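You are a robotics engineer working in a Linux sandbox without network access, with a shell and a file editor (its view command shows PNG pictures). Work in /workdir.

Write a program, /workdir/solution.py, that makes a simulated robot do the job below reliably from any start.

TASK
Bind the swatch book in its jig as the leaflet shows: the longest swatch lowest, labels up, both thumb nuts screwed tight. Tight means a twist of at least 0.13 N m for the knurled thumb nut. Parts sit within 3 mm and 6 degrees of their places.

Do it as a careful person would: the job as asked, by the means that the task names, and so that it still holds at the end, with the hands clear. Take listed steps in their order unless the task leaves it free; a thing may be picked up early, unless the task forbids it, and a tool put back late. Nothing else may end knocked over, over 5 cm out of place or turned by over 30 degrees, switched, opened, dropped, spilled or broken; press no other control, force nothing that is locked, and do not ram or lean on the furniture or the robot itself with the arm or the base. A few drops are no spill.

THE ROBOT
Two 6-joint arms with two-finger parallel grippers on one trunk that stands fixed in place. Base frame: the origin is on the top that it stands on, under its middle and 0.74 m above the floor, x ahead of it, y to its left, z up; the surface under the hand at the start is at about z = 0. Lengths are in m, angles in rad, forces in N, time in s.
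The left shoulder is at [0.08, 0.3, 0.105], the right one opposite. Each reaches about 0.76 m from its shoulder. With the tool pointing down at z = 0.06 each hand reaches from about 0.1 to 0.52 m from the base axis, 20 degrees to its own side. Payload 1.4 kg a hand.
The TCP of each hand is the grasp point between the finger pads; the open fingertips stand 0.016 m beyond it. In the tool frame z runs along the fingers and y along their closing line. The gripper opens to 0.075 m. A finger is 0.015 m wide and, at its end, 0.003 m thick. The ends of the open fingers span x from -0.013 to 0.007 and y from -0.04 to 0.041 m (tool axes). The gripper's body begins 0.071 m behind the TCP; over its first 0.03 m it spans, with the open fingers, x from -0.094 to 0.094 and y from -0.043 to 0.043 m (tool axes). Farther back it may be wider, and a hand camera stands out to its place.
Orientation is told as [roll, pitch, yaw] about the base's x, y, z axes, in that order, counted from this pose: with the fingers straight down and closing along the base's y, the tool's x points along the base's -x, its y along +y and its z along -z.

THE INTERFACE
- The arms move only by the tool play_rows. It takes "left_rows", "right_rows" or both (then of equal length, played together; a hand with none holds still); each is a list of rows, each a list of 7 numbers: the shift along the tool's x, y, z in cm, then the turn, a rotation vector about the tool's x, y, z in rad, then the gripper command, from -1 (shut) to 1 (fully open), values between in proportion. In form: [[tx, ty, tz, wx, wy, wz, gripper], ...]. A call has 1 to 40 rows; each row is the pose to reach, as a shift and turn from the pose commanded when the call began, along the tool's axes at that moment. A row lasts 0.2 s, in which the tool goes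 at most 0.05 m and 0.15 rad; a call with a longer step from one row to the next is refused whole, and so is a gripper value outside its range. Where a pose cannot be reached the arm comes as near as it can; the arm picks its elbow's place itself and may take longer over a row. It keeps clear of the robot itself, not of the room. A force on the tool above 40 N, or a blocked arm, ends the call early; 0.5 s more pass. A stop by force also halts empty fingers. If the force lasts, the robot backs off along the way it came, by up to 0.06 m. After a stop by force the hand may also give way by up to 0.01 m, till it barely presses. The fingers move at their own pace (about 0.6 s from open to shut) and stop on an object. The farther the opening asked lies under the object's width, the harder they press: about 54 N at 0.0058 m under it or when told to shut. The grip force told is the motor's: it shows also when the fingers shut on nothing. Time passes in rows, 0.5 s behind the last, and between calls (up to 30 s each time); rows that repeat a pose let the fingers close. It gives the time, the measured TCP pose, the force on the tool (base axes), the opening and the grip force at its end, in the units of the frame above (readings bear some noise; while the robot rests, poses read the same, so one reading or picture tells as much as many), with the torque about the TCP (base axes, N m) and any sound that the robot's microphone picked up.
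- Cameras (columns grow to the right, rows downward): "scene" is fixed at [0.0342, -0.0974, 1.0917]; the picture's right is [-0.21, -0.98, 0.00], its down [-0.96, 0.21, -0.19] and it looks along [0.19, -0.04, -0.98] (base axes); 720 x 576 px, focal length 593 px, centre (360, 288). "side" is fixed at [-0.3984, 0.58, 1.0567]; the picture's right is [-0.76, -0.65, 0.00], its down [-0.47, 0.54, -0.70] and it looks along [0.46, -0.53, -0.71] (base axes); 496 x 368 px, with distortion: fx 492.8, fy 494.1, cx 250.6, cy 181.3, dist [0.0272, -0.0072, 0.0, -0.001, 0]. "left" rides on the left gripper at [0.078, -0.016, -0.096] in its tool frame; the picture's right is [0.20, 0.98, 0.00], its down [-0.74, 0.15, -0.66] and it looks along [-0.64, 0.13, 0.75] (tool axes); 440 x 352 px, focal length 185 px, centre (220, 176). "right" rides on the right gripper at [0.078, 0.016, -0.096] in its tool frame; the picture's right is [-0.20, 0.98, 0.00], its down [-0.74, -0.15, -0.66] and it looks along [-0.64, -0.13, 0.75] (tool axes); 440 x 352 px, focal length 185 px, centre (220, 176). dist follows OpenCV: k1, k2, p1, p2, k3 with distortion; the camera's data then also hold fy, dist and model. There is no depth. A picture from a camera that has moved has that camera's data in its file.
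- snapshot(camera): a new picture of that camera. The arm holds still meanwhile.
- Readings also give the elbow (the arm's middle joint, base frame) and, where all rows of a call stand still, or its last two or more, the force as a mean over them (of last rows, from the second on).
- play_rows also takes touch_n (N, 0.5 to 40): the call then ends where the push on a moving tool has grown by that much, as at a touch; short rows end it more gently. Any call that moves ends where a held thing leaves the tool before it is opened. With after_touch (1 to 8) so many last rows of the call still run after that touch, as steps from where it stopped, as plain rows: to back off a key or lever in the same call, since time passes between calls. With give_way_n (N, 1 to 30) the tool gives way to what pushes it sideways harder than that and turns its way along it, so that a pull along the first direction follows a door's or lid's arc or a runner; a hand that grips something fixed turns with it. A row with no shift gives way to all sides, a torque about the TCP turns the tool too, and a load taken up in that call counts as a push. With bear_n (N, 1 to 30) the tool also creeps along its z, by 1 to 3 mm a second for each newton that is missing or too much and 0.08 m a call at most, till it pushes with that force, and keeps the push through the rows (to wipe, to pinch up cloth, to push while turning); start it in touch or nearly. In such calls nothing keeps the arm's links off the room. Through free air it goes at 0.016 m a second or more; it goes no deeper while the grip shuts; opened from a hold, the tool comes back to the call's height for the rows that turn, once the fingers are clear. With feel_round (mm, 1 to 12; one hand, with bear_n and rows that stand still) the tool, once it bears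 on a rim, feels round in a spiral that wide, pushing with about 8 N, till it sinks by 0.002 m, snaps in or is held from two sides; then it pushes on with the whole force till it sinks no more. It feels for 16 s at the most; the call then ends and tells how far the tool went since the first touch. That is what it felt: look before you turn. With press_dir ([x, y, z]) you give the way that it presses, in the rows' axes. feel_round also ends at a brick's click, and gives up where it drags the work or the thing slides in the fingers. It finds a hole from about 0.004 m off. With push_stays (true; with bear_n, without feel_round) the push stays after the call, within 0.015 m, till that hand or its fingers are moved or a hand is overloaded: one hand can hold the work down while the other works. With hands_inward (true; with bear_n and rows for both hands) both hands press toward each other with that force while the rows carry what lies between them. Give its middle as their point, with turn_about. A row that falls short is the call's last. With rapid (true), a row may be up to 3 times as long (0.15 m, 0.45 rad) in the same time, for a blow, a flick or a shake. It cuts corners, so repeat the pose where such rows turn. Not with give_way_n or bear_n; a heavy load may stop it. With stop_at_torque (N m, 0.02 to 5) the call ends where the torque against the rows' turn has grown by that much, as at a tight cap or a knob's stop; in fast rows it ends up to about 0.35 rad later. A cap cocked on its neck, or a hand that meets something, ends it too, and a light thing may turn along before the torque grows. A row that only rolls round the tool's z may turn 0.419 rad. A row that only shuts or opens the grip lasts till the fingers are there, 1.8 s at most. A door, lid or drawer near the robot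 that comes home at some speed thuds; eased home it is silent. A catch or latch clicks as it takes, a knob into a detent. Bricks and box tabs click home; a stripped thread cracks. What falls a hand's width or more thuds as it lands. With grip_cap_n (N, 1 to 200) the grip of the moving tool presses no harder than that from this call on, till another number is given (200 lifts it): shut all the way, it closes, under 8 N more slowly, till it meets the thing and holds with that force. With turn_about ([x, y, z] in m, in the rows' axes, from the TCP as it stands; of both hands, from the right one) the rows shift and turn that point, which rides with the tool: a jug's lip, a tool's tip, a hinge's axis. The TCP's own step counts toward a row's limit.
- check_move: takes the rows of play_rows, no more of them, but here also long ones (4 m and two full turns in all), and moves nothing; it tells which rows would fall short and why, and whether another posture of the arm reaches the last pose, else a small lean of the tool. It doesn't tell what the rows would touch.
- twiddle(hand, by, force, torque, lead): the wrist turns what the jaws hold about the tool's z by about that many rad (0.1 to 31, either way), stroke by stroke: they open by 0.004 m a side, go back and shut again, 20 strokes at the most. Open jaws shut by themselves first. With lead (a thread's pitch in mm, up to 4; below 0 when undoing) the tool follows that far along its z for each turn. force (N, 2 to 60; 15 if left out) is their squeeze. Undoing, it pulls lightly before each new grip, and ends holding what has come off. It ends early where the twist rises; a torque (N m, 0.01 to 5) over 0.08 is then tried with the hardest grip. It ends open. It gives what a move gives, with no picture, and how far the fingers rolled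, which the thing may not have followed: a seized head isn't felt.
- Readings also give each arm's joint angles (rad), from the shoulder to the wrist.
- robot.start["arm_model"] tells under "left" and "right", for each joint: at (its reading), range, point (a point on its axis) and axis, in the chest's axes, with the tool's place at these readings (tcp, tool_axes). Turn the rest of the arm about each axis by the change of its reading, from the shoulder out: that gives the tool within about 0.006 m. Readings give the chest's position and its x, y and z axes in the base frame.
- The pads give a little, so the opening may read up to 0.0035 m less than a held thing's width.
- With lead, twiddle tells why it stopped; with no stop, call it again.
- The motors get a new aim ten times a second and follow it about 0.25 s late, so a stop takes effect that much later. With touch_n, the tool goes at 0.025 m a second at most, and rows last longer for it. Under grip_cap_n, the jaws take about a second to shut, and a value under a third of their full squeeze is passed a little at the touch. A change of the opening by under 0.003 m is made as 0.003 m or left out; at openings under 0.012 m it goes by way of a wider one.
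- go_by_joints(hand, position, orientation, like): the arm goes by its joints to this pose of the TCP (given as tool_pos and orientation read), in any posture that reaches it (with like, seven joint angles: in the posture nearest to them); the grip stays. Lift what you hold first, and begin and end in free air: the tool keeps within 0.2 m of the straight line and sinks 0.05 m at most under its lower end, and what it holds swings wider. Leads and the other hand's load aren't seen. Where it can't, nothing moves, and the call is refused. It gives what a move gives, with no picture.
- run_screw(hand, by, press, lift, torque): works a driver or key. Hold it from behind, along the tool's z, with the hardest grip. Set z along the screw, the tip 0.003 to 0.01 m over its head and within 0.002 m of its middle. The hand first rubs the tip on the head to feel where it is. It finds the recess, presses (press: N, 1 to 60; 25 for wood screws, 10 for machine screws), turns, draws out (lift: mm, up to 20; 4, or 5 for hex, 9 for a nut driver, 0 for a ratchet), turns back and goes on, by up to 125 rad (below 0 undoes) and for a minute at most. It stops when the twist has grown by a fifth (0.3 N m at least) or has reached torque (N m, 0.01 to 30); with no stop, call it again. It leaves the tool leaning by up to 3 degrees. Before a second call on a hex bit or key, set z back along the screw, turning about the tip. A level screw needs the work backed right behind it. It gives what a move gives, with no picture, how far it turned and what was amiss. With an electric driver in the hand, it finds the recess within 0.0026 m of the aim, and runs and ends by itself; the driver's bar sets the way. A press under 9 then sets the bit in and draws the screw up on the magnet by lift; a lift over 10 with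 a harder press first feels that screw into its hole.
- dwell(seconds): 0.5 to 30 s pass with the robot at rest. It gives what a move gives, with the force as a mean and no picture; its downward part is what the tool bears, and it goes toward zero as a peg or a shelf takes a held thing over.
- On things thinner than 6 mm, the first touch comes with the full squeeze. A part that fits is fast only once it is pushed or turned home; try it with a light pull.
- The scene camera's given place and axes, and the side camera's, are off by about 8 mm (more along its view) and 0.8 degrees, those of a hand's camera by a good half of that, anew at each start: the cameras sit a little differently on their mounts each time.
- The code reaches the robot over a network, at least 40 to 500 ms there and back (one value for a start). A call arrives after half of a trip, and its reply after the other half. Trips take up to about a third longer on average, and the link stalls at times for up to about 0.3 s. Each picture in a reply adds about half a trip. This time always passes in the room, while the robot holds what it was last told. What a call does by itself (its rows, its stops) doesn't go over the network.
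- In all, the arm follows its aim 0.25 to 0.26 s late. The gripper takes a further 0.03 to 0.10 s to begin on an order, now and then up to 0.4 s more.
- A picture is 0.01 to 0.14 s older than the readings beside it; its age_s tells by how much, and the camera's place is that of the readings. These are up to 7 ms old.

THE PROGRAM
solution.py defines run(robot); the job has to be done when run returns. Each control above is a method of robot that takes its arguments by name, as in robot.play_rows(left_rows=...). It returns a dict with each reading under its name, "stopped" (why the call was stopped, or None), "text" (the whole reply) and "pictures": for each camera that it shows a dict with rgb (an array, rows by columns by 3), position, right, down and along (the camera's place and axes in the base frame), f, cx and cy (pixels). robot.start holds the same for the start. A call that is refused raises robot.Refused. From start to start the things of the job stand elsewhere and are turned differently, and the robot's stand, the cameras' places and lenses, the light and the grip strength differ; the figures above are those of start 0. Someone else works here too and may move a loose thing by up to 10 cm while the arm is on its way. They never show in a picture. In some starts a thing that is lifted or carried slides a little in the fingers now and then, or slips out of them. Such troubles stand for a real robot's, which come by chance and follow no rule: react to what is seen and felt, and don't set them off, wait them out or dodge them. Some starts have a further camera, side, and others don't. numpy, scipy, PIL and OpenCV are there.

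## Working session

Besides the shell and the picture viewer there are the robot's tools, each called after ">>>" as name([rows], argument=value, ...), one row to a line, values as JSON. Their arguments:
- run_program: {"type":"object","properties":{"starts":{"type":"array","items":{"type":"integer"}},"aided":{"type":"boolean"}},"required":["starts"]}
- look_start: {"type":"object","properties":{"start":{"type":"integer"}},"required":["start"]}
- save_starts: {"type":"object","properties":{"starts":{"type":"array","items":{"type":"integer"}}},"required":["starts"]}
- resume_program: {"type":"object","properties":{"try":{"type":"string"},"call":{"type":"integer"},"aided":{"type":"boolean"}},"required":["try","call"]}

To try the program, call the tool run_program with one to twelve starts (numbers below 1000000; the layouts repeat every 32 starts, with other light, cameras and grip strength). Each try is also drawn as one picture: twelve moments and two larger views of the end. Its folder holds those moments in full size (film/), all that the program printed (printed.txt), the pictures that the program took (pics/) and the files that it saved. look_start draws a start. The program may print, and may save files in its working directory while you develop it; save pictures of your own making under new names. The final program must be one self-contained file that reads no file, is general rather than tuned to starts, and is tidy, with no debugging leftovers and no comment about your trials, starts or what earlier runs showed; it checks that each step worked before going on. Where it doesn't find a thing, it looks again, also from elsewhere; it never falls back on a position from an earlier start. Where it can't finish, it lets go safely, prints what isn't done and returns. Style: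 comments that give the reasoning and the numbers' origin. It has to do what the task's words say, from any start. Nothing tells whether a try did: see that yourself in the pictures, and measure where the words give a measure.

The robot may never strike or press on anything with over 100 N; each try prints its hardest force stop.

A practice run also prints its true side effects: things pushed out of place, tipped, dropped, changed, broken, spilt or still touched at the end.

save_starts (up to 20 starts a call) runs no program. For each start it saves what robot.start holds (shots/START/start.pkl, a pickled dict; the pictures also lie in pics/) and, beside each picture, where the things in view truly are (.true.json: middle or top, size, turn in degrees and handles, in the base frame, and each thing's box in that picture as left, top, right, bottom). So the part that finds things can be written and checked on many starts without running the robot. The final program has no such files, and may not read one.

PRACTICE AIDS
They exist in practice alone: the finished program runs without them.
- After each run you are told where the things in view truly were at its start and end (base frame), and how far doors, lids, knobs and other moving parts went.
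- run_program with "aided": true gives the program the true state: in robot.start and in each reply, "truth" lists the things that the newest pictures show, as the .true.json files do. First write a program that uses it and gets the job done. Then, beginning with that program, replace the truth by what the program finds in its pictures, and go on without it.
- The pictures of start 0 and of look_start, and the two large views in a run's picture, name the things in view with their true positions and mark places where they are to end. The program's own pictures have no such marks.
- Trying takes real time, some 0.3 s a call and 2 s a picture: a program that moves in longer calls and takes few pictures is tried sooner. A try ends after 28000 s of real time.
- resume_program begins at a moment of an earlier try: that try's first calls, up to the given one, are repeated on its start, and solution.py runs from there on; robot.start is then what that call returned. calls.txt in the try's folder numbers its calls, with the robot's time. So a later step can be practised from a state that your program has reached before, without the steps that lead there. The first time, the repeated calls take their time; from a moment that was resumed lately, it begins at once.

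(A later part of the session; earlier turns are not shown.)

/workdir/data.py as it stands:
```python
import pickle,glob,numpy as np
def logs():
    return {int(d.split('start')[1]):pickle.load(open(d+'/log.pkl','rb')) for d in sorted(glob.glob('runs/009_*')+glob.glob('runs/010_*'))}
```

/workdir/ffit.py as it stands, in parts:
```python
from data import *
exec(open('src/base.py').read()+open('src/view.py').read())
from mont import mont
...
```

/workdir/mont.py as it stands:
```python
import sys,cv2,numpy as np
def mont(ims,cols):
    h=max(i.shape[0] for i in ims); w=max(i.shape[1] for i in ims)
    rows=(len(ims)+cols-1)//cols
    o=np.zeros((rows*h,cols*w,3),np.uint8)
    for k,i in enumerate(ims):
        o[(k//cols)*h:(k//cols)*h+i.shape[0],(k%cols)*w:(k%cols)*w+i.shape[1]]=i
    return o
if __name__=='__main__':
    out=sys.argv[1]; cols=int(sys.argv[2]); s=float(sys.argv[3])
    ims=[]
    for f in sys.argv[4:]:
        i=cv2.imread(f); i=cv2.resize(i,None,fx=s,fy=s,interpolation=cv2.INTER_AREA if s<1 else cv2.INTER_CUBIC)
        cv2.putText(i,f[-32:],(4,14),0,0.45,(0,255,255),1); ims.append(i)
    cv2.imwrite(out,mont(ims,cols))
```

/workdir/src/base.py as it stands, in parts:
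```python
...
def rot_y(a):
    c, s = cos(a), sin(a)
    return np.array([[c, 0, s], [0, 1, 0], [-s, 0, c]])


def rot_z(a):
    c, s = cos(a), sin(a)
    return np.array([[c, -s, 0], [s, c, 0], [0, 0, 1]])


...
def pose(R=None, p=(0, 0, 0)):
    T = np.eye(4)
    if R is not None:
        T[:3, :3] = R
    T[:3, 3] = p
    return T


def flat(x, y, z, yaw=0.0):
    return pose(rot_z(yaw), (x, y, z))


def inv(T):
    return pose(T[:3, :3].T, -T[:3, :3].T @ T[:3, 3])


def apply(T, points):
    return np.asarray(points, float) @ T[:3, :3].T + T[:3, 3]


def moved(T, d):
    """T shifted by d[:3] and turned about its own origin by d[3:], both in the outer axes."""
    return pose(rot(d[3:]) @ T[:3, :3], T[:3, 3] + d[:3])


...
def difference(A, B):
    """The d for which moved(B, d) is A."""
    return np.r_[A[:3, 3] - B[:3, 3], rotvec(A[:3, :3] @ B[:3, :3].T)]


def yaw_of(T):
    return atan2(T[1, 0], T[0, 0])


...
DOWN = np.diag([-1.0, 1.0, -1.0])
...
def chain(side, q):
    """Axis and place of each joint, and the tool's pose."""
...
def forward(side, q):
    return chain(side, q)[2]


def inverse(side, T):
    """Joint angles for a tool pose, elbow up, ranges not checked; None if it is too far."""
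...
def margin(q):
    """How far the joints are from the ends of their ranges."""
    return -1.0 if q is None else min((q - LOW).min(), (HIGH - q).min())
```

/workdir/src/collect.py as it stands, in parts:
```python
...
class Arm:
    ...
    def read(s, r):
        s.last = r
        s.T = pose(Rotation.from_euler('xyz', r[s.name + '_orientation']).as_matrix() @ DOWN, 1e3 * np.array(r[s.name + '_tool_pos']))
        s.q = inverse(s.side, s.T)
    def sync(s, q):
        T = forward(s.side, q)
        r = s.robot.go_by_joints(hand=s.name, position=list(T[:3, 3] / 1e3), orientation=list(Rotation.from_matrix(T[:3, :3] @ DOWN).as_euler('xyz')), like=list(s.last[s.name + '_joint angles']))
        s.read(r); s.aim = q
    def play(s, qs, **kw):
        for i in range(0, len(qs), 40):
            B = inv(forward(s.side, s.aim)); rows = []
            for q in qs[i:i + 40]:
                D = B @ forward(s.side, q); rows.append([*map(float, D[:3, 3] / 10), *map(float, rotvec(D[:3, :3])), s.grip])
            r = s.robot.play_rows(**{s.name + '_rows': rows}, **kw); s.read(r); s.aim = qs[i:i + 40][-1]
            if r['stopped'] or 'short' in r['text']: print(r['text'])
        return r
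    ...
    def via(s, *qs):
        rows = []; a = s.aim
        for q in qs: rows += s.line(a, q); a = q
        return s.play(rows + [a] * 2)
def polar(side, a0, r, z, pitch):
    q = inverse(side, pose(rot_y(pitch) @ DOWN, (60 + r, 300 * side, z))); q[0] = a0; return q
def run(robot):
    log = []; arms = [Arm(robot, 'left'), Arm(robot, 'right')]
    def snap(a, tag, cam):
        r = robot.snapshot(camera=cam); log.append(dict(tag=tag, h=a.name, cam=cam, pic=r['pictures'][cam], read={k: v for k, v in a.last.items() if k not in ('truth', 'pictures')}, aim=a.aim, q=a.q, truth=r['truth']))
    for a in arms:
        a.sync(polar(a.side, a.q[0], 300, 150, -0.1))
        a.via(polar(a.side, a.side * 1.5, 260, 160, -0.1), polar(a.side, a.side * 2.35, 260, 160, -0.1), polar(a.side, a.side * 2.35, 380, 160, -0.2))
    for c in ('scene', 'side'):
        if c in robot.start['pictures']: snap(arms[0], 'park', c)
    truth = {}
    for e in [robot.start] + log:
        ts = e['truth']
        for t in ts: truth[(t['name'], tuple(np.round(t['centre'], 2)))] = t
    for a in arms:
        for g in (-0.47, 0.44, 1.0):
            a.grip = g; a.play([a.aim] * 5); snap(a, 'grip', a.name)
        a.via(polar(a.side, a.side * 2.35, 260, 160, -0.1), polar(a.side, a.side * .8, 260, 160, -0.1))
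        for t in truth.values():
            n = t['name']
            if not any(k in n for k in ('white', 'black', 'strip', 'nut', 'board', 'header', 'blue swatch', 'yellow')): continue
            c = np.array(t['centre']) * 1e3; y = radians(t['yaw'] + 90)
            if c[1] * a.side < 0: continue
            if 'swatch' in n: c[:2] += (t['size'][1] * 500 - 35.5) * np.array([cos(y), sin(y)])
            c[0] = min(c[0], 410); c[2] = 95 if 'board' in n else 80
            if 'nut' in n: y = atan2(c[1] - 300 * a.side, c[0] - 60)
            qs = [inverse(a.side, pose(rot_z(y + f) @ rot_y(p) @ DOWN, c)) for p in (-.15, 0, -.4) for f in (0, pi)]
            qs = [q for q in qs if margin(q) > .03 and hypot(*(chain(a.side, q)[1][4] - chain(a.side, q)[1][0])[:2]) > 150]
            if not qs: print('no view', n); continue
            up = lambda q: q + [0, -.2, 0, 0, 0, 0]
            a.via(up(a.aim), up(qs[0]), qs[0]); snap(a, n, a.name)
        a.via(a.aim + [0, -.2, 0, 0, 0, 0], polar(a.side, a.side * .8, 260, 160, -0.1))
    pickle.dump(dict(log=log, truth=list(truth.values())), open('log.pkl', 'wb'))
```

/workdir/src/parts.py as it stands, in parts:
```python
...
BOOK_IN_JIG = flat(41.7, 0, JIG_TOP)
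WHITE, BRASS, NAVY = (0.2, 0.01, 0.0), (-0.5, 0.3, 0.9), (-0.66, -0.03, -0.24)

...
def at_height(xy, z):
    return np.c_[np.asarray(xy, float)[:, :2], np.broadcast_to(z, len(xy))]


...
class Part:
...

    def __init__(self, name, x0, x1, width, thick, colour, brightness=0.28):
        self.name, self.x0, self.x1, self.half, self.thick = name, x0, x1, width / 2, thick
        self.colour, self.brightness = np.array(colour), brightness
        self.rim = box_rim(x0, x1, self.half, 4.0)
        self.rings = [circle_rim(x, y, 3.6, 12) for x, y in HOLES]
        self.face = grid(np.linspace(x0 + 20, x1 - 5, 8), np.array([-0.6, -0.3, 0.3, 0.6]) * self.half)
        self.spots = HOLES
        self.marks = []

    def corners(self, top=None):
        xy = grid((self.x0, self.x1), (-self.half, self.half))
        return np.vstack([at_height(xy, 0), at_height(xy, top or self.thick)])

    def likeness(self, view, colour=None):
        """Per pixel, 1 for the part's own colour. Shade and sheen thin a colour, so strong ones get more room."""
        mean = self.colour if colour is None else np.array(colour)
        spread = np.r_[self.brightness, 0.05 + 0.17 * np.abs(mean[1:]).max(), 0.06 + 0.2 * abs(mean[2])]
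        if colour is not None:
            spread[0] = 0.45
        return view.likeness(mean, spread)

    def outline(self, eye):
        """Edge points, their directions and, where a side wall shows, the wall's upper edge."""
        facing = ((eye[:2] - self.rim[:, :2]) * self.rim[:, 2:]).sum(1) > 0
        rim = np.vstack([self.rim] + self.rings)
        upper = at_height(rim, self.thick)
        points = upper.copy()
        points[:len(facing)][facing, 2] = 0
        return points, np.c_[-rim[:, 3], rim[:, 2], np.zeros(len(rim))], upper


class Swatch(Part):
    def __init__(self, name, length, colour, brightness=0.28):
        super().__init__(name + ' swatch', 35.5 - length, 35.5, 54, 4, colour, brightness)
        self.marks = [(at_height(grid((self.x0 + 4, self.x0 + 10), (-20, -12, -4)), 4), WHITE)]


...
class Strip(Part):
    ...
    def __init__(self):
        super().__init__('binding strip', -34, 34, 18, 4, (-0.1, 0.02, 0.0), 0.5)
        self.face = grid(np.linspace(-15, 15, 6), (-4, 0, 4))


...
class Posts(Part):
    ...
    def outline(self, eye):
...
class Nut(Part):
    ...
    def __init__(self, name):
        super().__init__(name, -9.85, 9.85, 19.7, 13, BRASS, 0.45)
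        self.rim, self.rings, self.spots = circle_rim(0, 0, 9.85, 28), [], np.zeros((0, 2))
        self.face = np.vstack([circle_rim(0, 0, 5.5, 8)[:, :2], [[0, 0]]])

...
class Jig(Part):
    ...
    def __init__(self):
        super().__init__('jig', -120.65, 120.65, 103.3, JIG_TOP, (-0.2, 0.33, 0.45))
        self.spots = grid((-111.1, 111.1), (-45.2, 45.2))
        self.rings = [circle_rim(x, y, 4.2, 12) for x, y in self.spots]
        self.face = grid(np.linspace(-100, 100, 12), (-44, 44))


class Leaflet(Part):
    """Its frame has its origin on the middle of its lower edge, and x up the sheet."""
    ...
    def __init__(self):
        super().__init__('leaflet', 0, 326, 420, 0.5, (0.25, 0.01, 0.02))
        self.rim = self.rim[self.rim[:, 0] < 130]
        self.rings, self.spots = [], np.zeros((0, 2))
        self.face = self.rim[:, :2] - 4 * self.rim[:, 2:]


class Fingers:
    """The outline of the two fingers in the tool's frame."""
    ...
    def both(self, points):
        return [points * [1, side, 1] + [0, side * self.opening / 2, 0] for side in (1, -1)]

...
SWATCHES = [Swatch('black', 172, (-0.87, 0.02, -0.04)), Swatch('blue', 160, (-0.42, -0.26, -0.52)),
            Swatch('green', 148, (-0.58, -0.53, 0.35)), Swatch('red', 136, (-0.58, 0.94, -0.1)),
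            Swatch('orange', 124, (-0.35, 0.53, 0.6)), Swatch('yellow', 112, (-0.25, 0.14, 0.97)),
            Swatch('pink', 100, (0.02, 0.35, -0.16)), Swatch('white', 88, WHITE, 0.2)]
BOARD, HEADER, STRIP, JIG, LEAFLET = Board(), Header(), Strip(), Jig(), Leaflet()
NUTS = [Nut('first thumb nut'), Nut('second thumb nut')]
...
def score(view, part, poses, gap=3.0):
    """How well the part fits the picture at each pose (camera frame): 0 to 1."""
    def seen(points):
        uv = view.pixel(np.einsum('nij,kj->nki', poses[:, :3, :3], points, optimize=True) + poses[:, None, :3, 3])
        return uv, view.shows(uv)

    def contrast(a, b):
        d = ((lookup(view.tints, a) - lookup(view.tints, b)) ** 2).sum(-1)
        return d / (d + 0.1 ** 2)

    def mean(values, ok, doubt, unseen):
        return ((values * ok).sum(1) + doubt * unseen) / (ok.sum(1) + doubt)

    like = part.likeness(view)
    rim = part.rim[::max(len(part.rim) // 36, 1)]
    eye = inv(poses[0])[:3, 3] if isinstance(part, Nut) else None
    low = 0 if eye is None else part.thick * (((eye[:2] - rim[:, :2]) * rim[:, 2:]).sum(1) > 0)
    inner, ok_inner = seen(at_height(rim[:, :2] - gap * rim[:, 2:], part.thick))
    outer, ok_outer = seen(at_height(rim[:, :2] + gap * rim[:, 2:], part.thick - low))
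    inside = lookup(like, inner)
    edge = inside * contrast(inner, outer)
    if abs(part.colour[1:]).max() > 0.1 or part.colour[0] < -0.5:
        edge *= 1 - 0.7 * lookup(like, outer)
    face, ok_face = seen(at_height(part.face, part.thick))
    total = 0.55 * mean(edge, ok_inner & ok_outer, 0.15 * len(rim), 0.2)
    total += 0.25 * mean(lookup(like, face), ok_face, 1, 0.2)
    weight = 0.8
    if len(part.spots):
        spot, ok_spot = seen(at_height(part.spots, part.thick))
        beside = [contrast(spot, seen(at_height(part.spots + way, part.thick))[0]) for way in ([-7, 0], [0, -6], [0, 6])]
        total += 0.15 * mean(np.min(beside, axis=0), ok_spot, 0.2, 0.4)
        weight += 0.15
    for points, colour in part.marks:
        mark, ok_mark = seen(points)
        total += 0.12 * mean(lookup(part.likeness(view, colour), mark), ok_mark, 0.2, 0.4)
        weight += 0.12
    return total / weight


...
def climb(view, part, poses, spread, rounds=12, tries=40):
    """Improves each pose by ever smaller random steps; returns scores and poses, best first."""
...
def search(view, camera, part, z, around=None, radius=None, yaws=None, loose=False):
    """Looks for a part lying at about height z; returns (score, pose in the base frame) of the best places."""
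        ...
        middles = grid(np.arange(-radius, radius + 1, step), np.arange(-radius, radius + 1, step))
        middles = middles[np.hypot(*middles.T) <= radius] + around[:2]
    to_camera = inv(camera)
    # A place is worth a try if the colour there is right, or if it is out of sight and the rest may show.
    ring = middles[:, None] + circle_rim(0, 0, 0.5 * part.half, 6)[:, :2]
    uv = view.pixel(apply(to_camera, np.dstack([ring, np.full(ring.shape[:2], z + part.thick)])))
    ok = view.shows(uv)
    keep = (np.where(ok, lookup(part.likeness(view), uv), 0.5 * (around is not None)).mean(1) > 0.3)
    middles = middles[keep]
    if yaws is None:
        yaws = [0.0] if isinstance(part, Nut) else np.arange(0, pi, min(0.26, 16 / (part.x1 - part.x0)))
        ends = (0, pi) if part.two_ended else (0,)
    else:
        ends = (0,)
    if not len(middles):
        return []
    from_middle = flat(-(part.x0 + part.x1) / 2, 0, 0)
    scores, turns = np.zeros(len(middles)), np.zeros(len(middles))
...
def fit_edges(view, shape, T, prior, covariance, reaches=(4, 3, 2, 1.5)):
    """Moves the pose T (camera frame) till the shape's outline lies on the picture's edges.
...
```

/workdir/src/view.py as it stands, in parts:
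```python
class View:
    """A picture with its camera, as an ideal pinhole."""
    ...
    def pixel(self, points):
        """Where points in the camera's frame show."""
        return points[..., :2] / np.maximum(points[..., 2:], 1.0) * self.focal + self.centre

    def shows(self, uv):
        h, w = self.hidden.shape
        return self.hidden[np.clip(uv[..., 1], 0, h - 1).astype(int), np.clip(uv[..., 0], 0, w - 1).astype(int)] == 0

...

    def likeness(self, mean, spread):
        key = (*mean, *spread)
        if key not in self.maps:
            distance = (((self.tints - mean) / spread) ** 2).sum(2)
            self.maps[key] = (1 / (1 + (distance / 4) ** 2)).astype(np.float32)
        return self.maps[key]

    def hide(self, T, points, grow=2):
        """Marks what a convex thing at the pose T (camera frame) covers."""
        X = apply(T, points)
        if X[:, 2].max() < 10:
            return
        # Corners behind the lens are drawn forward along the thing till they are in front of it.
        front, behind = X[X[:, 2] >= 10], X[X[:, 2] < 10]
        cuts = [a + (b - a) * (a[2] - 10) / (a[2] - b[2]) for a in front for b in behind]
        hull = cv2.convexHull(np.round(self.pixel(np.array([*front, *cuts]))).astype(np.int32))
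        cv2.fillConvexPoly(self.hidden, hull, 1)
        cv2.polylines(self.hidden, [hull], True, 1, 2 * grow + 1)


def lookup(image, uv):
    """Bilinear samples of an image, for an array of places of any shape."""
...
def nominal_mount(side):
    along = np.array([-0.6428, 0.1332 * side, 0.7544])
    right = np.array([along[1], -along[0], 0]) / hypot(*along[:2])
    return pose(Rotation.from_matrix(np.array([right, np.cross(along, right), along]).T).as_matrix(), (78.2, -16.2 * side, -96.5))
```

```bash
cd /workdir; python3 - <<'EOF'
s=open('src/parts.py').read()
s=s.replace("""WHITE, BRASS, NAVY = (0.2, 0.01, 0.0), (-0.5, 0.3, 0.9), (-0.66, -0.03, -0.24)""",
"""WHITE, NAVY, WOOD = [(0.2, 0.01, 0.0)], [(-0.66, -0.03, -0.24)], [(-0.08, 0.19, 0.29)]
BRASS = [(-0.58, 0.25, 0.97), (-0.15, 0.13, 0.75), (0.2, 0.0, 0.47)]""")
a=s.index("    def likeness(self, view, colour=None):"); b=s.index("    def outline(self, eye):")
s=s[:a]+s[b:]
s=s.replace("""    def __init__(self, name, x0, x1, width, thick, colour, brightness=0.28):""","""    def __init__(self, name, x0, x1, width, thick, colours, shade=0.28):""")
s=s.replace("""        self.colour, self.brightness = np.array(colour), brightness
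""","""        self.colours, self.shade = colours, shade
        # A part as grey as the table is told from it by its edges and holes alone.
        self.pale = colours[0][0] > -0.5 and np.abs(colours[0][1:]).max() < 0.1
""")
s=s.replace("def __init__(self, name, length, colour, brightness=0.28):","def __init__(self, name, length, colour, shade=0.28):").replace("54, 4, colour, brightness)","54, 4, [colour], shade)")
s=s.replace("18, 4, (-0.1, 0.02, 0.0), 0.5)","18, 4, [(-0.1, 0.02, 0.0)], 0.5)").replace("JIG_TOP, (-0.2, 0.33, 0.45))","JIG_TOP, WOOD)").replace("0.5, (0.25, 0.01, 0.02))","0.5, WHITE)").replace("88, WHITE, 0.2","88, WHITE[0], 0.2").replace("13, BRASS, 0.45","13, BRASS, 0.3")
s=s.replace("like = part.likeness(view)","like = view.likeness(part.colours, part.shade)").replace("part.likeness(view, colour)","view.likeness(colour, 0.45)").replace("part.likeness(view)","view.likeness(part.colours, part.shade)")
s=s.replace("    if abs(part.colour[1:]).max() > 0.1 or part.colour[0] < -0.5:","    if not part.pale:")
s=s.replace("""        total += 0.15 * mean(np.min(beside, axis=0), ok_spot, 0.2, 0.4)
        weight += 0.15""","""        share = 0.35 if part.pale else 0.15
        total += share * mean(np.min(beside, axis=0), ok_spot, 0.2, 0.4)
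        weight += share""")
s=s.replace("""    middles = middles[keep]
""","""    if part.pale:
        keep &= np.where(ok, lookup(view.busy(), uv), 1).mean(1) > 0.5
    middles = middles[keep]
""")
open('src/parts.py','w').write(s)
s=open('src/view.py').read()
a=s.index("    def likeness"); b=s.index("    def hide")
s=s[:a]+'''    def likeness(self, colours, shade):
        """Per pixel, near 1 for one of these tints. Shade and sheen thin a colour, so strong ones get more room."""
        key = (*colours, shade)
        if key not in self.maps:
            distance = np.inf
            for mean in np.array(colours, np.float32):
                spread = np.array([shade, 0.05 + 0.17 * abs(mean[1:]).max(), 0.06 + 0.2 * abs(mean[2])], np.float32)
                distance = np.minimum(distance, (((self.tints - mean) / spread) ** 2).sum(2))
            self.maps[key] = 1 / (1 + (distance / 4) ** 2)
        return self.maps[key]

    def busy(self):
        """Per pixel, 1 within about 25 mm of a change of tint and 0 on the bare table."""
        if 'busy' not in self.maps:
            size = 2 * int(25 * self.focal[0] / max(self.T[2, 3], 100)) + 1
            window = np.ones((size, size), np.uint8)
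            self.maps['busy'] = ((cv2.dilate(self.tints, window) - cv2.erode(self.tints, window)).max(2) > 0.2).astype(np.float32)
        return self.maps['busy']

'''+s[b:]
open('src/view.py','w').write(s)
EOF
cat > src/belief.py <<'EOF'


# ---------------------------------------------------------------------------------------------- estimation
class Belief:
    """One Kalman filter over all that is uncertain: the arms' errors, the cameras' places and the parts' poses.

    Entries are poses (errors as in moved) or plain vectors. As they share one covariance, a close look at one
    part also corrects the arm, the scene camera and every part that only the scene camera has seen."""

    def __init__(self):
        self.mean, self.place, self.P = {}, {}, np.zeros((0, 0))

    def __getitem__(self, name):
        return self.mean[name]

    def restart(self, name, mean, sigma):
        if name not in self.place:
            self.place[name] = np.arange(len(self.P), len(self.P) + len(sigma))
            self.P = np.pad(self.P, (0, len(sigma)))
        self.mean[name] = mean
        self.loosen(name, sigma, 0.0)

    def loosen(self, name, sigma, keep=1.0):
        at = self.place[name]
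        self.P[at] *= np.reshape(keep, (-1, 1))
        self.P[:, at] *= keep
        self.P[at, at] += np.square(sigma)

    @staticmethod
    def _changed(mean, error):
        return moved(mean, error) if mean.ndim == 2 else mean + error

    def _slope(self, predict, names):
        value, columns = predict(), []
        for name in names:
            mean = self.mean[name]
            for step in 1e-4 * np.eye(len(self.place[name])):
                self.mean[name] = self._changed(mean, step)
                other = predict()
                turn = other[:3, :3] @ value[:3, :3].T
                columns.append([*(other[:3, 3] - value[:3, 3]), *((turn - turn.T)[[2, 0, 1], [1, 2, 0]] / 2)])
            self.mean[name] = mean
        return value, np.array(columns).T / 1e-4, np.concatenate([self.place[name] for name in names])

    def spread(self, predict, names):
        """The pose that predict() makes of the named entries, and its covariance."""
        value, J, at = self._slope(predict, names)
        return value, J @ self.P[np.ix_(at, at)] @ J.T

    def learn(self, predict, names, seen, extra, noise, gate):
        """Takes in that predict() was measured as `seen` moved by `extra`, unless chi squared is beyond the gate."""
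        before, error = dict(self.mean), np.zeros(len(self.P))
        for _ in range(3):
            value, J, at = self._slope(predict, names)
            innovation = difference(seen, value) + extra + J @ error[at]
            inverse_s = np.linalg.inv(J @ self.P[np.ix_(at, at)] @ J.T + noise)
            gain = self.P[:, at] @ J.T @ inverse_s
            error = gain @ innovation
            self.mean = {name: self._changed(mean, error[self.place[name]]) for name, mean in before.items()}
            if np.abs(extra - innovation)[3:].max() < 0.015:
                break
        self.surprise = innovation @ inverse_s @ innovation
        if self.surprise > gate:
            self.mean = before
            return False
        self.P -= gain @ J @ self.P[at]
        self.P = (self.P + self.P.T) / 2
        return True


def sigmas(xy, z, tilt, yaw):
    return np.array([xy, xy, z, tilt, tilt, yaw])


def gravity(axes, places, T):
    """Weight's torque on each joint in N m, from rough link masses: it only has to vary as the true one does."""
    middles = np.array([(places[1] + places[2]) / 2, (places[2] + places[3]) / 2, (places[3] + places[4]) / 2,
                        places[4] + 20 * T[:3, 2], places[4] + T[:3, :3] @ [10, 0, 80]])
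    carried = np.triu(np.ones((6, 5)), -1) * [1.4, 1.0, 0.45, 0.4, 0.7]
    lever = carried @ middles - carried.sum(1, keepdims=True) * places
    return 9.81e-3 * (axes[:, 1] * lever[:, 0] - axes[:, 0] * lever[:, 1])
EOF
cat > src/hand0.py <<'EOF'


class Hand:
    JITTER = np.array([0.7, 0.7, 0.8, 1.0, 1.2, 1.5]) * 1e-3

    def __init__(self, robot, belief, name):
        self.robot, self.belief, self.name = robot, belief, name
        self.side = 1 if name == 'left' else -1
        self.blocks = [name + ' arm', name + ' jitter']
        self.mount = name + ' camera'
        belief.restart(self.blocks[0], np.r_[np.zeros(18), -0.002 * np.ones(6)], np.r_[
            5, 5, 5, 0.007, 0.007, 0.001, 0.02, 0.02, 0.02, 0.03, 0.03, 0.06,
            1e-5, 0.001, 0.002, 0.01, 0.01, 0.01, np.full(6, 0.002)])
        belief.restart(self.blocks[1], np.zeros(6), self.JITTER)
        belief.restart(self.mount, nominal_mount(self.side), sigmas(4.5, 4.5, 0.006, 0.006))
        self.q = None

    def set_joints(self, q, lean):
        if self.q is not None:
            keep = np.exp(-np.abs(q - self.q).max() / 0.15 - np.abs(q - self.q) / 0.05)
            self.belief.mean[self.blocks[1]] = self.belief[self.blocks[1]] * keep
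            self.belief.loosen(self.blocks[1], self.JITTER * np.sqrt(1 - keep ** 2), keep)
        self.q, self.lean, self.load = q, lean, gravity(*chain(self.side, q))

    def tool(self, q=None, lean=None):
        """Where the tool truly is at these joint readings."""
        errors, jitter = (self.belief[name] for name in self.blocks)
        load = self.load if q is None else gravity(*chain(self.side, q))
        q = self.q if q is None else q
        lean = self.lean if lean is None else lean
        T = forward(self.side, q + errors[6:12] + errors[12:18] * load + errors[18:] * lean + jitter)
        foot = flat(60, 300 * self.side, 0)
        return moved(foot, errors[:6]) @ inv(foot) @ T

    def camera(self):
        return self.tool() @ self.belief[self.mount]


FLOOR = np.diag([0.12, 0.12, 0.2, 0.002, 0.002, 0.0015]) ** 2


def take_in(belief, fit, predict, names, gate=35):
    T, H, g, _ = fit
    noise = np.linalg.inv(H + np.diag(sigmas(300, 300, 3, 3) ** -2.0))
    return belief.learn(predict, names, T, noise @ g, 2 * noise + FLOOR, gate)


def see_fingers(belief, hand, view, opening):
    fingers = Fingers(opening)
    predict = lambda: inv(belief[hand.mount])
    T, S = belief.spread(predict, [hand.mount])
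    start = T
    if S[:3, :3].trace() > 3:
        points, ways, _ = fingers.outline()
        X = apply(T, points)
        tangent = view.pixel(X + 0.1 * ways @ T[:3, :3].T) - view.pixel(X)
        normal = tangent[:, ::-1] * [-1, 1] / np.linalg.norm(tangent, axis=1, keepdims=True)
        shifts = np.mgrid[-14:15:1.4, -14:15:1.4, -16:17:2.0].reshape(3, -1).T
        uv = view.pixel(X + shifts[:, None])
        dark = view.likeness([(-0.9, 0, 0)], 0.4)
        start = moved(T, np.r_[shifts[np.abs((lookup(dark, uv + 2.5 * normal) - lookup(dark, uv - 2.5 * normal)).sum(1)).argmax()], 0, 0, 0])
    fit = fit_edges(view, fingers, start, T, S + FLOOR)
    return fit[3] if fit and fit[3] > 0.7 and take_in(belief, fit, predict, [hand.mount]) else -1


def hide_gripper(belief, hand, view, opening):
    T = inv(belief[hand.mount])
    for hull in Fingers(opening).both(Fingers.HULL):
        view.hide(T, hull)
    view.hidden[int(view.pixel(apply(T, [7, 0, -58]))[1]):] = 1


def see(belief, view, part, predict, names, loose=False):
    T, S = belief.spread(predict, names)
    rng = np.random.default_rng(0)
    draws = rng.multivariate_normal(np.zeros(6), S * 1.5 + np.diag(sigmas(1, 1, 0.005, 0.01) ** 2), 1500)
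    poses = np.tile(T, (len(draws), 1, 1))
    poses[:, :3, :3] = Rotation.from_rotvec(draws[:, 3:]).as_matrix() @ T[:3, :3]
    poses[:, :3, 3] += draws[:, :3]
    own = np.kron(np.eye(2), T[:3, :3].T)
    spread = np.clip(np.sqrt(np.diag(own @ S @ own.T)), sigmas(1.5, 0.3, 0.002, 0.02), sigmas(5, 4, 0.07, 0.07))
    best = np.argsort(-score(view, part, poses, 5.0))[:6]
    scores, poses = climb(view, part, poses[best], spread)
    fit = fit_edges(view, part, poses[0], T, 2 * S + np.diag(sigmas(1, 1, 0.005, 0.01) ** 2))
    if fit is None:
        return scores[0], 0, 0
    ok = scores[0] > 0.5 and fit[3] > 0.55 and take_in(belief, fit, predict, names)
    return scores[0], fit[3], belief.surprise if scores[0] > 0.5 and fit[3] > 0.55 else -1
EOF
cat > t_hand.py <<'EOF'
from data import *
import time,sys
exec(''.join(open(f'src/{n}.py').read() for n in ('base','view','parts','belief','hand0')))
from mont import mont
np.set_printoptions(precision=1,suppress=True,linewidth=200)
L=logs(); ims=[]
def draw(v):
    im=cv2.resize(v.rgb[...,::-1].astype(np.uint8),None,fx=1.5,fy=1.5)
    for uv,ok in v.trace:
        for p,o in zip(uv,ok): cv2.circle(im,(int(p[0]*1.5+.75),int(p[1]*1.5+.75)),1,(0,255,0) if o else (0,0,255),-1)
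    return im[:330]
for s in (list(map(int,sys.argv[1:])) or L):
    B=Belief(); H={h:Hand(None,B,h) for h in('left','right')}; t0=time.time()
    v=View(L[s]['log'][0]['pic']); B.restart('scene',v.T,sigmas(10,14,.016,.016)); out=[]; found=[]
    for part in [JIG]+SWATCHES[1:7]+[BOARD,SWATCHES[0],SWATCHES[7],HEADER,STRIP]+NUTS:
        z=0 if part in (JIG,BOARD,*NUTS) else 6 if part is SWATCHES[7] else 12
        r=search(v,B['scene'],part,z)
        if not r or r[0][0]<.6: out.append(part.name[:3]+' none'); continue
        sc,T=r[0]; mid=lambda T:apply(T,[(part.x0+part.x1)/2,0,0]); second=max([a for a,Q in r if np.linalg.norm(mid(Q)-mid(T))>25],default=0)
        if not part.two_ended and cos(yaw_of(T))<0: T=T@flat(0,0,0,pi)
        B.restart(part.name,flat(*T[:2,3],z,yaw_of(T)),sigmas(40,7,.12,.3) if z==6 else sigmas(40,.2,.002,.3))
        pr=lambda:inv(B['scene'])@B[part.name]; T0,S=B.spread(pr,['scene',part.name]); fit=fit_edges(v,part,T0,T0,S,(2,1.5,1.5)); ok=take_in(B,fit,pr,['scene',part.name])
        out.append(f"{part.name[:3]} {sc*100:.0f}/{second*100:.0f} {fit[3]*100:.0f} {B.surprise:.0f},"); found.append(part)
        if part is JIG:
            l=climb(v,LEAFLET,np.array([inv(B['scene'])@T@flat(x,y,6,a)@pose(rot_y(-Leaflet.LEAN)) for x in (160,175,190,205,220) for y in (-40,-20,0,20,40) for a in (-.06,0,.06)]),np.array([6,6,6,0.03,0,.03]),tries=20); v.hide(l[1][0],LEAFLET.corners())
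        else: v.hide(pr(),part.corners(),1)
    print(s,' '.join(out),f'{time.time()-t0:.0f}s'); out=[]
    for e in L[s]['log']:
        if e['cam'] not in H or (s==46 and e['h']=='left'): continue
        h=H[e['h']]; v=View(e['pic']); q=inverse(h.side,v.T@inv(nominal_mount(h.side))); h.set_joints(q,np.tanh((e['aim']-q)/.005)); op=e['read'][e['h']+'_opening']*1e3
        if e['tag']=='grip':
            if op>70: out.append(f'fing {see_fingers(B,h,v,op)*100:.0f},')
            continue
        hide_gripper(B,h,v,op)
        ps=[p for p in found if p.name==e['tag'] or ('nut' in e['tag'] and p in NUTS)]
        for p in ps+[JIG]:
            pr=lambda:inv(h.camera())@B[p.name]; X=apply(pr(),at_height(p.rim,0))
            if (v.shows(v.pixel(X))&(X[:,2]>20)&(X[:,2]<260)).mean()<.3: continue
            a=see(B,v,p,pr,h.blocks+[h.mount,p.name]); out.append(f"{p.name[:3]} {a[0]*100:.0f} {a[1]*100:.0f} {a[2]:.0f},")
            if p is not JIG: v.hide(pr(),p.corners())
        ims.append(draw(v))
    print('    ',' '.join(out),f'{time.time()-t0:.0f}s')
    E=[]
    for p in found[1:]:
        key={'first':'knurled','second':'knurled','binding':'binding s'}.get(p.name.split()[0],p.name.split()[0]); m=apply(B[p.name],[(p.x0+p.x1)/2,0,0])[:2]
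        E.append(min([m-np.array(t['centre'][:2])*1e3 for t in L[s]['truth'] if t['name'].startswith(key)],key=np.linalg.norm))
    print('     err',np.mean(E,0),np.std(E,0),'white z',B['white swatch'][2].round(2) if 'white swatch' in B.mean else '',[(t['tilt'],t['foot_top_z']) for t in L[s]['truth'] if 'white' in t['name']])
cv2.imwrite('v/a.png',mont(ims[:15],3))
EOF
python3 t_hand.py 48 43 59 37 55 62 33 35
```

```text
48 jig 72/48 86 6, blu 72/56 94 4, gre 77/62 90 1, red 70/52 92 3, ora 72/53 93 0, yel 71/53 85 0, pin 76/64 89 4, bac 79/49 99 3, bla 71/55 89 5, whi 71/56 38 3, hea 75/43 84 1, bin 70/70 63 0, fir 74/32 100 1, sec none 21s
     fing 99, bac 82 94 3, fing 100, hea 82 90 2, jig 73 99 4, bin 60 41 -1, fir 84 100 3, jig 74 94 5, 22s
     err [ -8.9 -12.4] [ 4.9 56.6] white z [-0.   0.1  1.   4.7] [(14, [0.0, 0.024])]
43 jig 62/46 72 1, blu 79/60 95 3, gre 82/64 92 1, red 78/55 92 1, ora 74/56 93 1, yel 74/54 82 1, pin 79/66 87 2, bac 83/60 99 0, bla 75/54 84 1, whi 89/59 91 3, hea 81/46 85 0, bin 80/73 70 1, fir 78/78 100 0, sec 78/36 100 1, 24s
     fing 100, bac 84 93 2, jig 57 85 1, jig 66 77 3, fing 100, hea 83 88 5, jig 75 93 3, bin 85 86 2, fir 83 100 2, sec 84 100 0, fir 9 14 -1, sec 85 93 3, 26s
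     err [ 3.8 -2.1] [2.8 1. ] white z [-0.   0.1  1.  -2.8] [(12, [0.0, 0.017])]
59 jig 75/49 83 0, blu 80/59 92 1, gre 81/63 79 1, red 82/55 93 2, ora 77/53 87 1, yel 77/58 76 1, pin 79/65 91 3, bac 82/60 96 1, bla 81/58 86 0, whi 84/67 93 4, hea 83/45 86 0, bin 82/71 77 0, fir 78/78 100 1, sec 78/37 100 0, 23s
     fing 100, bac 83 93 6, jig 75 99 2, hea 78 79 6, jig 75 90 13, fing 100, bin 86 88 3, fir 83 100 3, fir 83 95 3, sec 80 100 1, 24s
     err [-16.2   1.4] [1.9 0.9] white z [-0.1 -0.   1.  -2.2] [(8, [0.0, 0.017])]
37 jig 69/56 80 1, blu 75/57 94 1, gre 77/62 87 0, red 71/51 92 1, ora 73/54 88 1, yel 73/57 75 1, pin 78/65 91 3, bac 79/58 100 4, bla 72/52 85 3, whi 83/57 95 3, hea 77/41 88 0, bin 81/75 86 1, fir 78/77 100 0, sec 78/36 54 0, 22s
     fing 100, bac 83 100 3, fing 100, hea 86 77 3, bin 86 88 4, fir 83 100 2, jig 78 95 8, sec 82 96 2, 23s
     err [-12.8  -1.1] [1.4 0.7] white z [ 0.1 -0.1  1.   2.1] [(0, [0.0, 0.004])]
55 jig 72/63 89 1, blu 75/55 88 6, gre 72/56 84 3, red 74/53 93 1, ora 66/51 83 2, yel 72/57 91 1, pin 75/64 83 2, bac 79/57 97 4, bla 76/53 85 2, whi 91/62 98 1, hea none bin 79/70 86 2, fir 80/74 54 0, sec 74/32 100 0, 22s
     fing 100, bac 82 94 2, fing 100, jig 75 90 3, jig 73 92 1, bin 86 86 6, fir 83 100 1, sec 82 100 2, 23s
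     err [ 4.6 -2.9] [1.6 0.8] white z [0.  0.  1.  2.5] [(0, [0.015, 0.019])]
62 jig 70/46 83 4, blu 78/58 94 5, gre 80/63 89 1, red 70/52 92 4, ora 70/54 91 1, yel 73/57 75 1, pin 76/64 86 3, bac 79/57 99 2, bla 76/52 88 8, whi 90/67 100 5, hea 79/45 86 1, bin 74/69 39 1, fir 71/70 100 1, sec 70/33 100 0, 22s
     fing 100, bac 84 92 1, jig 73 94 5, fing 100, hea 82 73 3, jig 76 91 21, fir 84 100 3, sec 84 96 8, fir 83 100 5, sec 84 100 18, 24s
     err [-29.2 -26.9] [112.4  91. ] white z [ 0.   0.1  1.  -4.3] [(0, [0.01, 0.014])]
33 jig 72/64 86 2, blu 76/58 94 1, gre 79/63 84 1, red 77/55 93 1, ora 75/54 93 1, yel 74/57 92 1, pin 78/65 90 1, bac 82/60 97 2, bla 77/55 85 1, whi 82/56 100 3, hea 82/45 86 1, bin 81/70 86 1, fir 79/79 100 1, sec 79/36 100 0, 20s
     fing 100, bac 81 93 2, fing 100, jig 77 98 1, hea 78 81 12, bin 84 85 4, fir 85 100 2, sec 84 100 1, fir 84 100 2, sec 84 93 1, 21s
     err [ 2.1 -0.7] [1.7 0.9] white z [ 0.   0.1  1.  -3. ] [(0, [0.0, 0.004])]
35 jig 76/50 84 5, blu 80/59 93 6, gre 83/64 92 0, red 78/54 92 5, ora 78/56 92 1, yel 76/59 82 1, pin 81/66 84 5, bac 82/60 96 1, bla 79/54 85 7, whi 89/61 100 11, hea 80/47 79 0, bin 83/71 92 0, fir 77/76 100 1, sec 76/37 100 1, 25s
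     fing 100, bac 81 96 1, jig 74 88 1, hea 80 91 1, fing 100, bin 85 91 2, sec 84 96 3, fir 84 100 0, 27s
     err [10.2  1.7] [2.7 2.5] white z [ -0.1  -0.1   1.  -10.2] [(11, [0.0, 0.024])]
```

View /workdir/v/a.png

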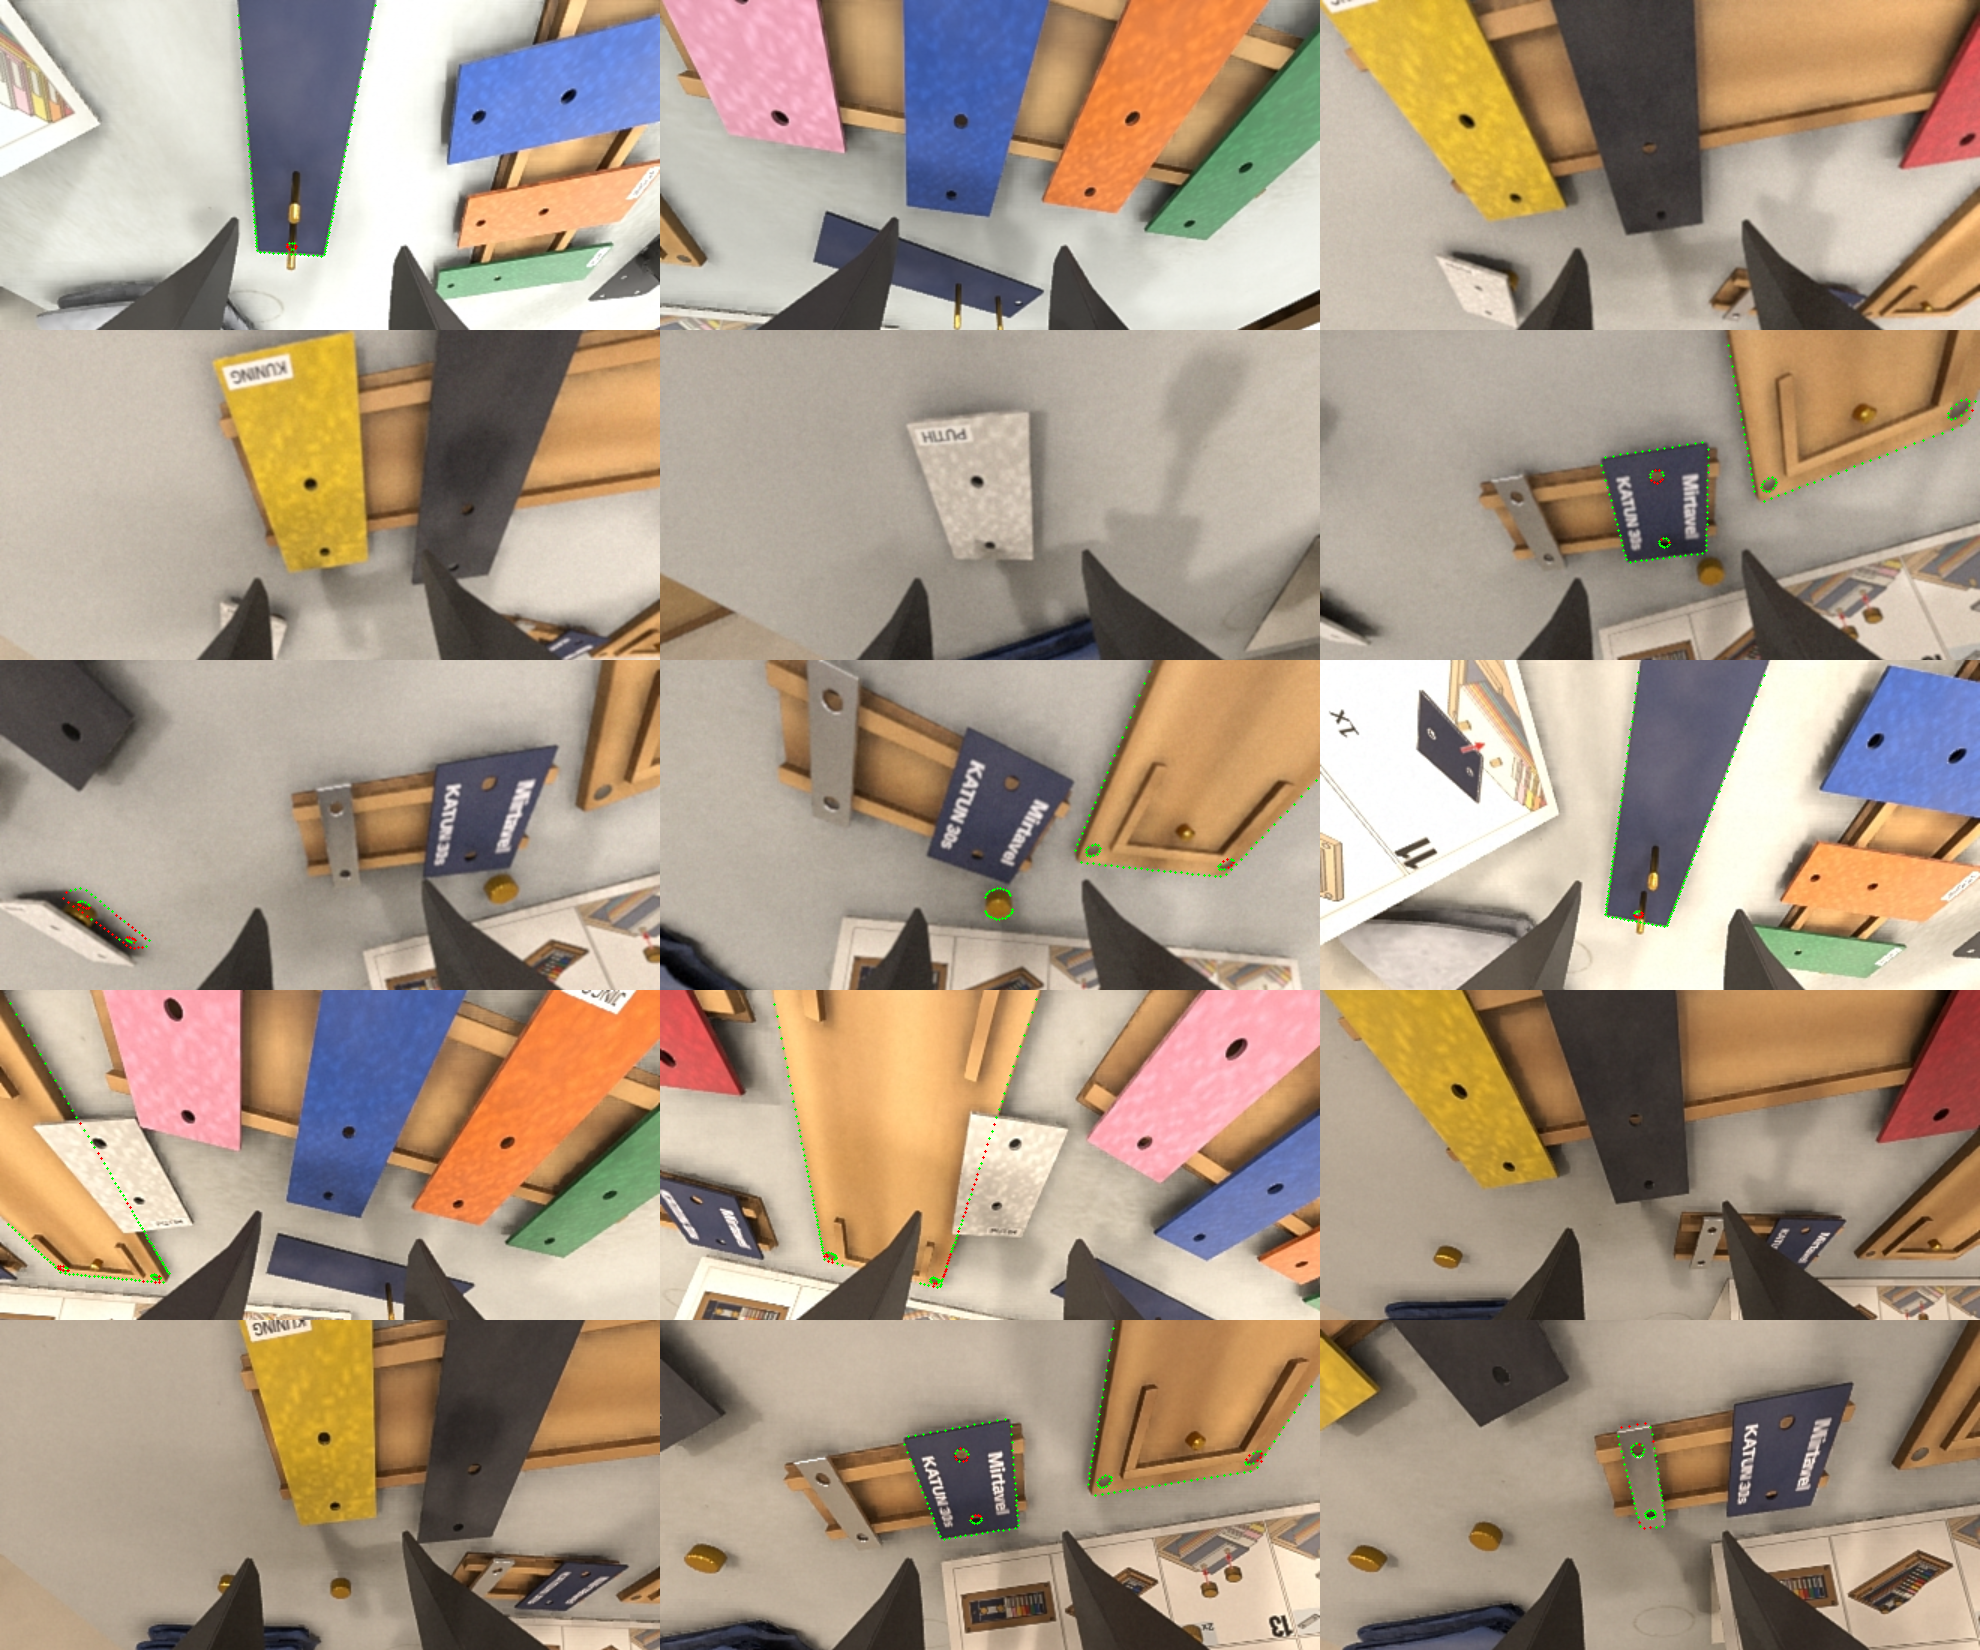

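```bash
cd /workdir; python3 - <<'EOF'
s=open('src/collect.py').read()
s=s[:s.index('def run(robot)')]+'''
def run(robot):
    log = []; arms = [Arm(robot, 'left'), Arm(robot, 'right')]
    def snap(a, tag, cam):
        r = robot.snapshot(camera=cam); log.append(dict(tag=tag, h=a.name, cam=cam, pic=r['pictures'][cam], read={k: v for k, v in a.last.items() if k not in ('truth', 'pictures')}, aim=a.aim, q=a.q))
    for a in arms:
        a.sync(polar(a.side, a.q[0], 280, 150, -0.1))
        a.via(polar(a.side, a.q[0], 190, 160, -0.1), polar(a.side, a.side * 2.35, 190, 160, -0.1), polar(a.side, a.side * 2.35, 380, 160, -0.2))
    snap(arms[0], 'park', 'scene')
    a = arms[1]; snap(a, 'grip', 'right')
    a.via(polar(a.side, a.side * 2.35, 190, 160, -0.1), polar(a.side, 0.5, 190, 160, -0.1))
    for p, y, pi_ in [((340, -100, 130), 0, -.3), ((330, -100, 80), 1.2, 0), ((250, -100, 80), -.6, -.1), ((260, -100, 60), 0, -.2), ((340, -100, 70), 0, -.2)]:
        q0 = inverse(-1, pose(rot_z(y) @ rot_y(pi_) @ DOWN, p)); print(margin(q0)); a.via(q0); a.play([q0] * 3); snap(a, 'cal', 'right')
    mid = np.array([0, .007, 0, 0, 0, 0]); fr = np.array([.009, .016, .016, .018, .018, .018])
    for j in range(6):
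        e = np.eye(6)[j]
        for sg in (1, -1):
            a.play([a.aim + e * (q0[j] + sg * .045 - a.aim[j])] * 6); snap(a, (j, sg, 'moved'), 'right')
            a.play([a.aim + e * (a.q[j] + mid[j] - a.aim[j])] * 4); snap(a, (j, sg, 'mid'), 'right')
            a.play([a.aim + e * (a.q[j] + mid[j] - sg * .65 * fr[j] - a.aim[j])] * 4); snap(a, (j, sg, 'back'), 'right')
        a.play([q0] * 4)
    pickle.dump(dict(log=log), open('log.pkl', 'wb'))
    # touch down on the jig with shut fingers, by position
    a.grip = 0.44
    for z in (50, 40, 34, 30, 27, 24, 21, 18, 15):
        a.via(inverse(-1, pose(rot_y(-.2) @ DOWN, (300, -100, z)))); print(z, a.T[:3, 3], a.last['right_ft_force'], np.round((a.aim - a.q) * 1e3))
    a.via(inverse(-1, pose(rot_y(-.2) @ DOWN, (300, -100, 60)))); a.via(inverse(-1, pose(rot_y(-.2) @ DOWN, (300, -100, 45))))
    r = a.play([inverse(-1, pose(rot_y(-.2) @ DOWN, (300, -100, z))) for z in range(42, 5, -3)], touch_n=4); print(r['text'])
    a.aim = a.q; a.via(inverse(-1, pose(rot_y(-.2) @ DOWN, (300, -100, 80)))); print(a.T[:3, 3])
'''
open('solution.py','w').write(open('src/base.py').read()+s)
EOF
```

```text
(no output)
```

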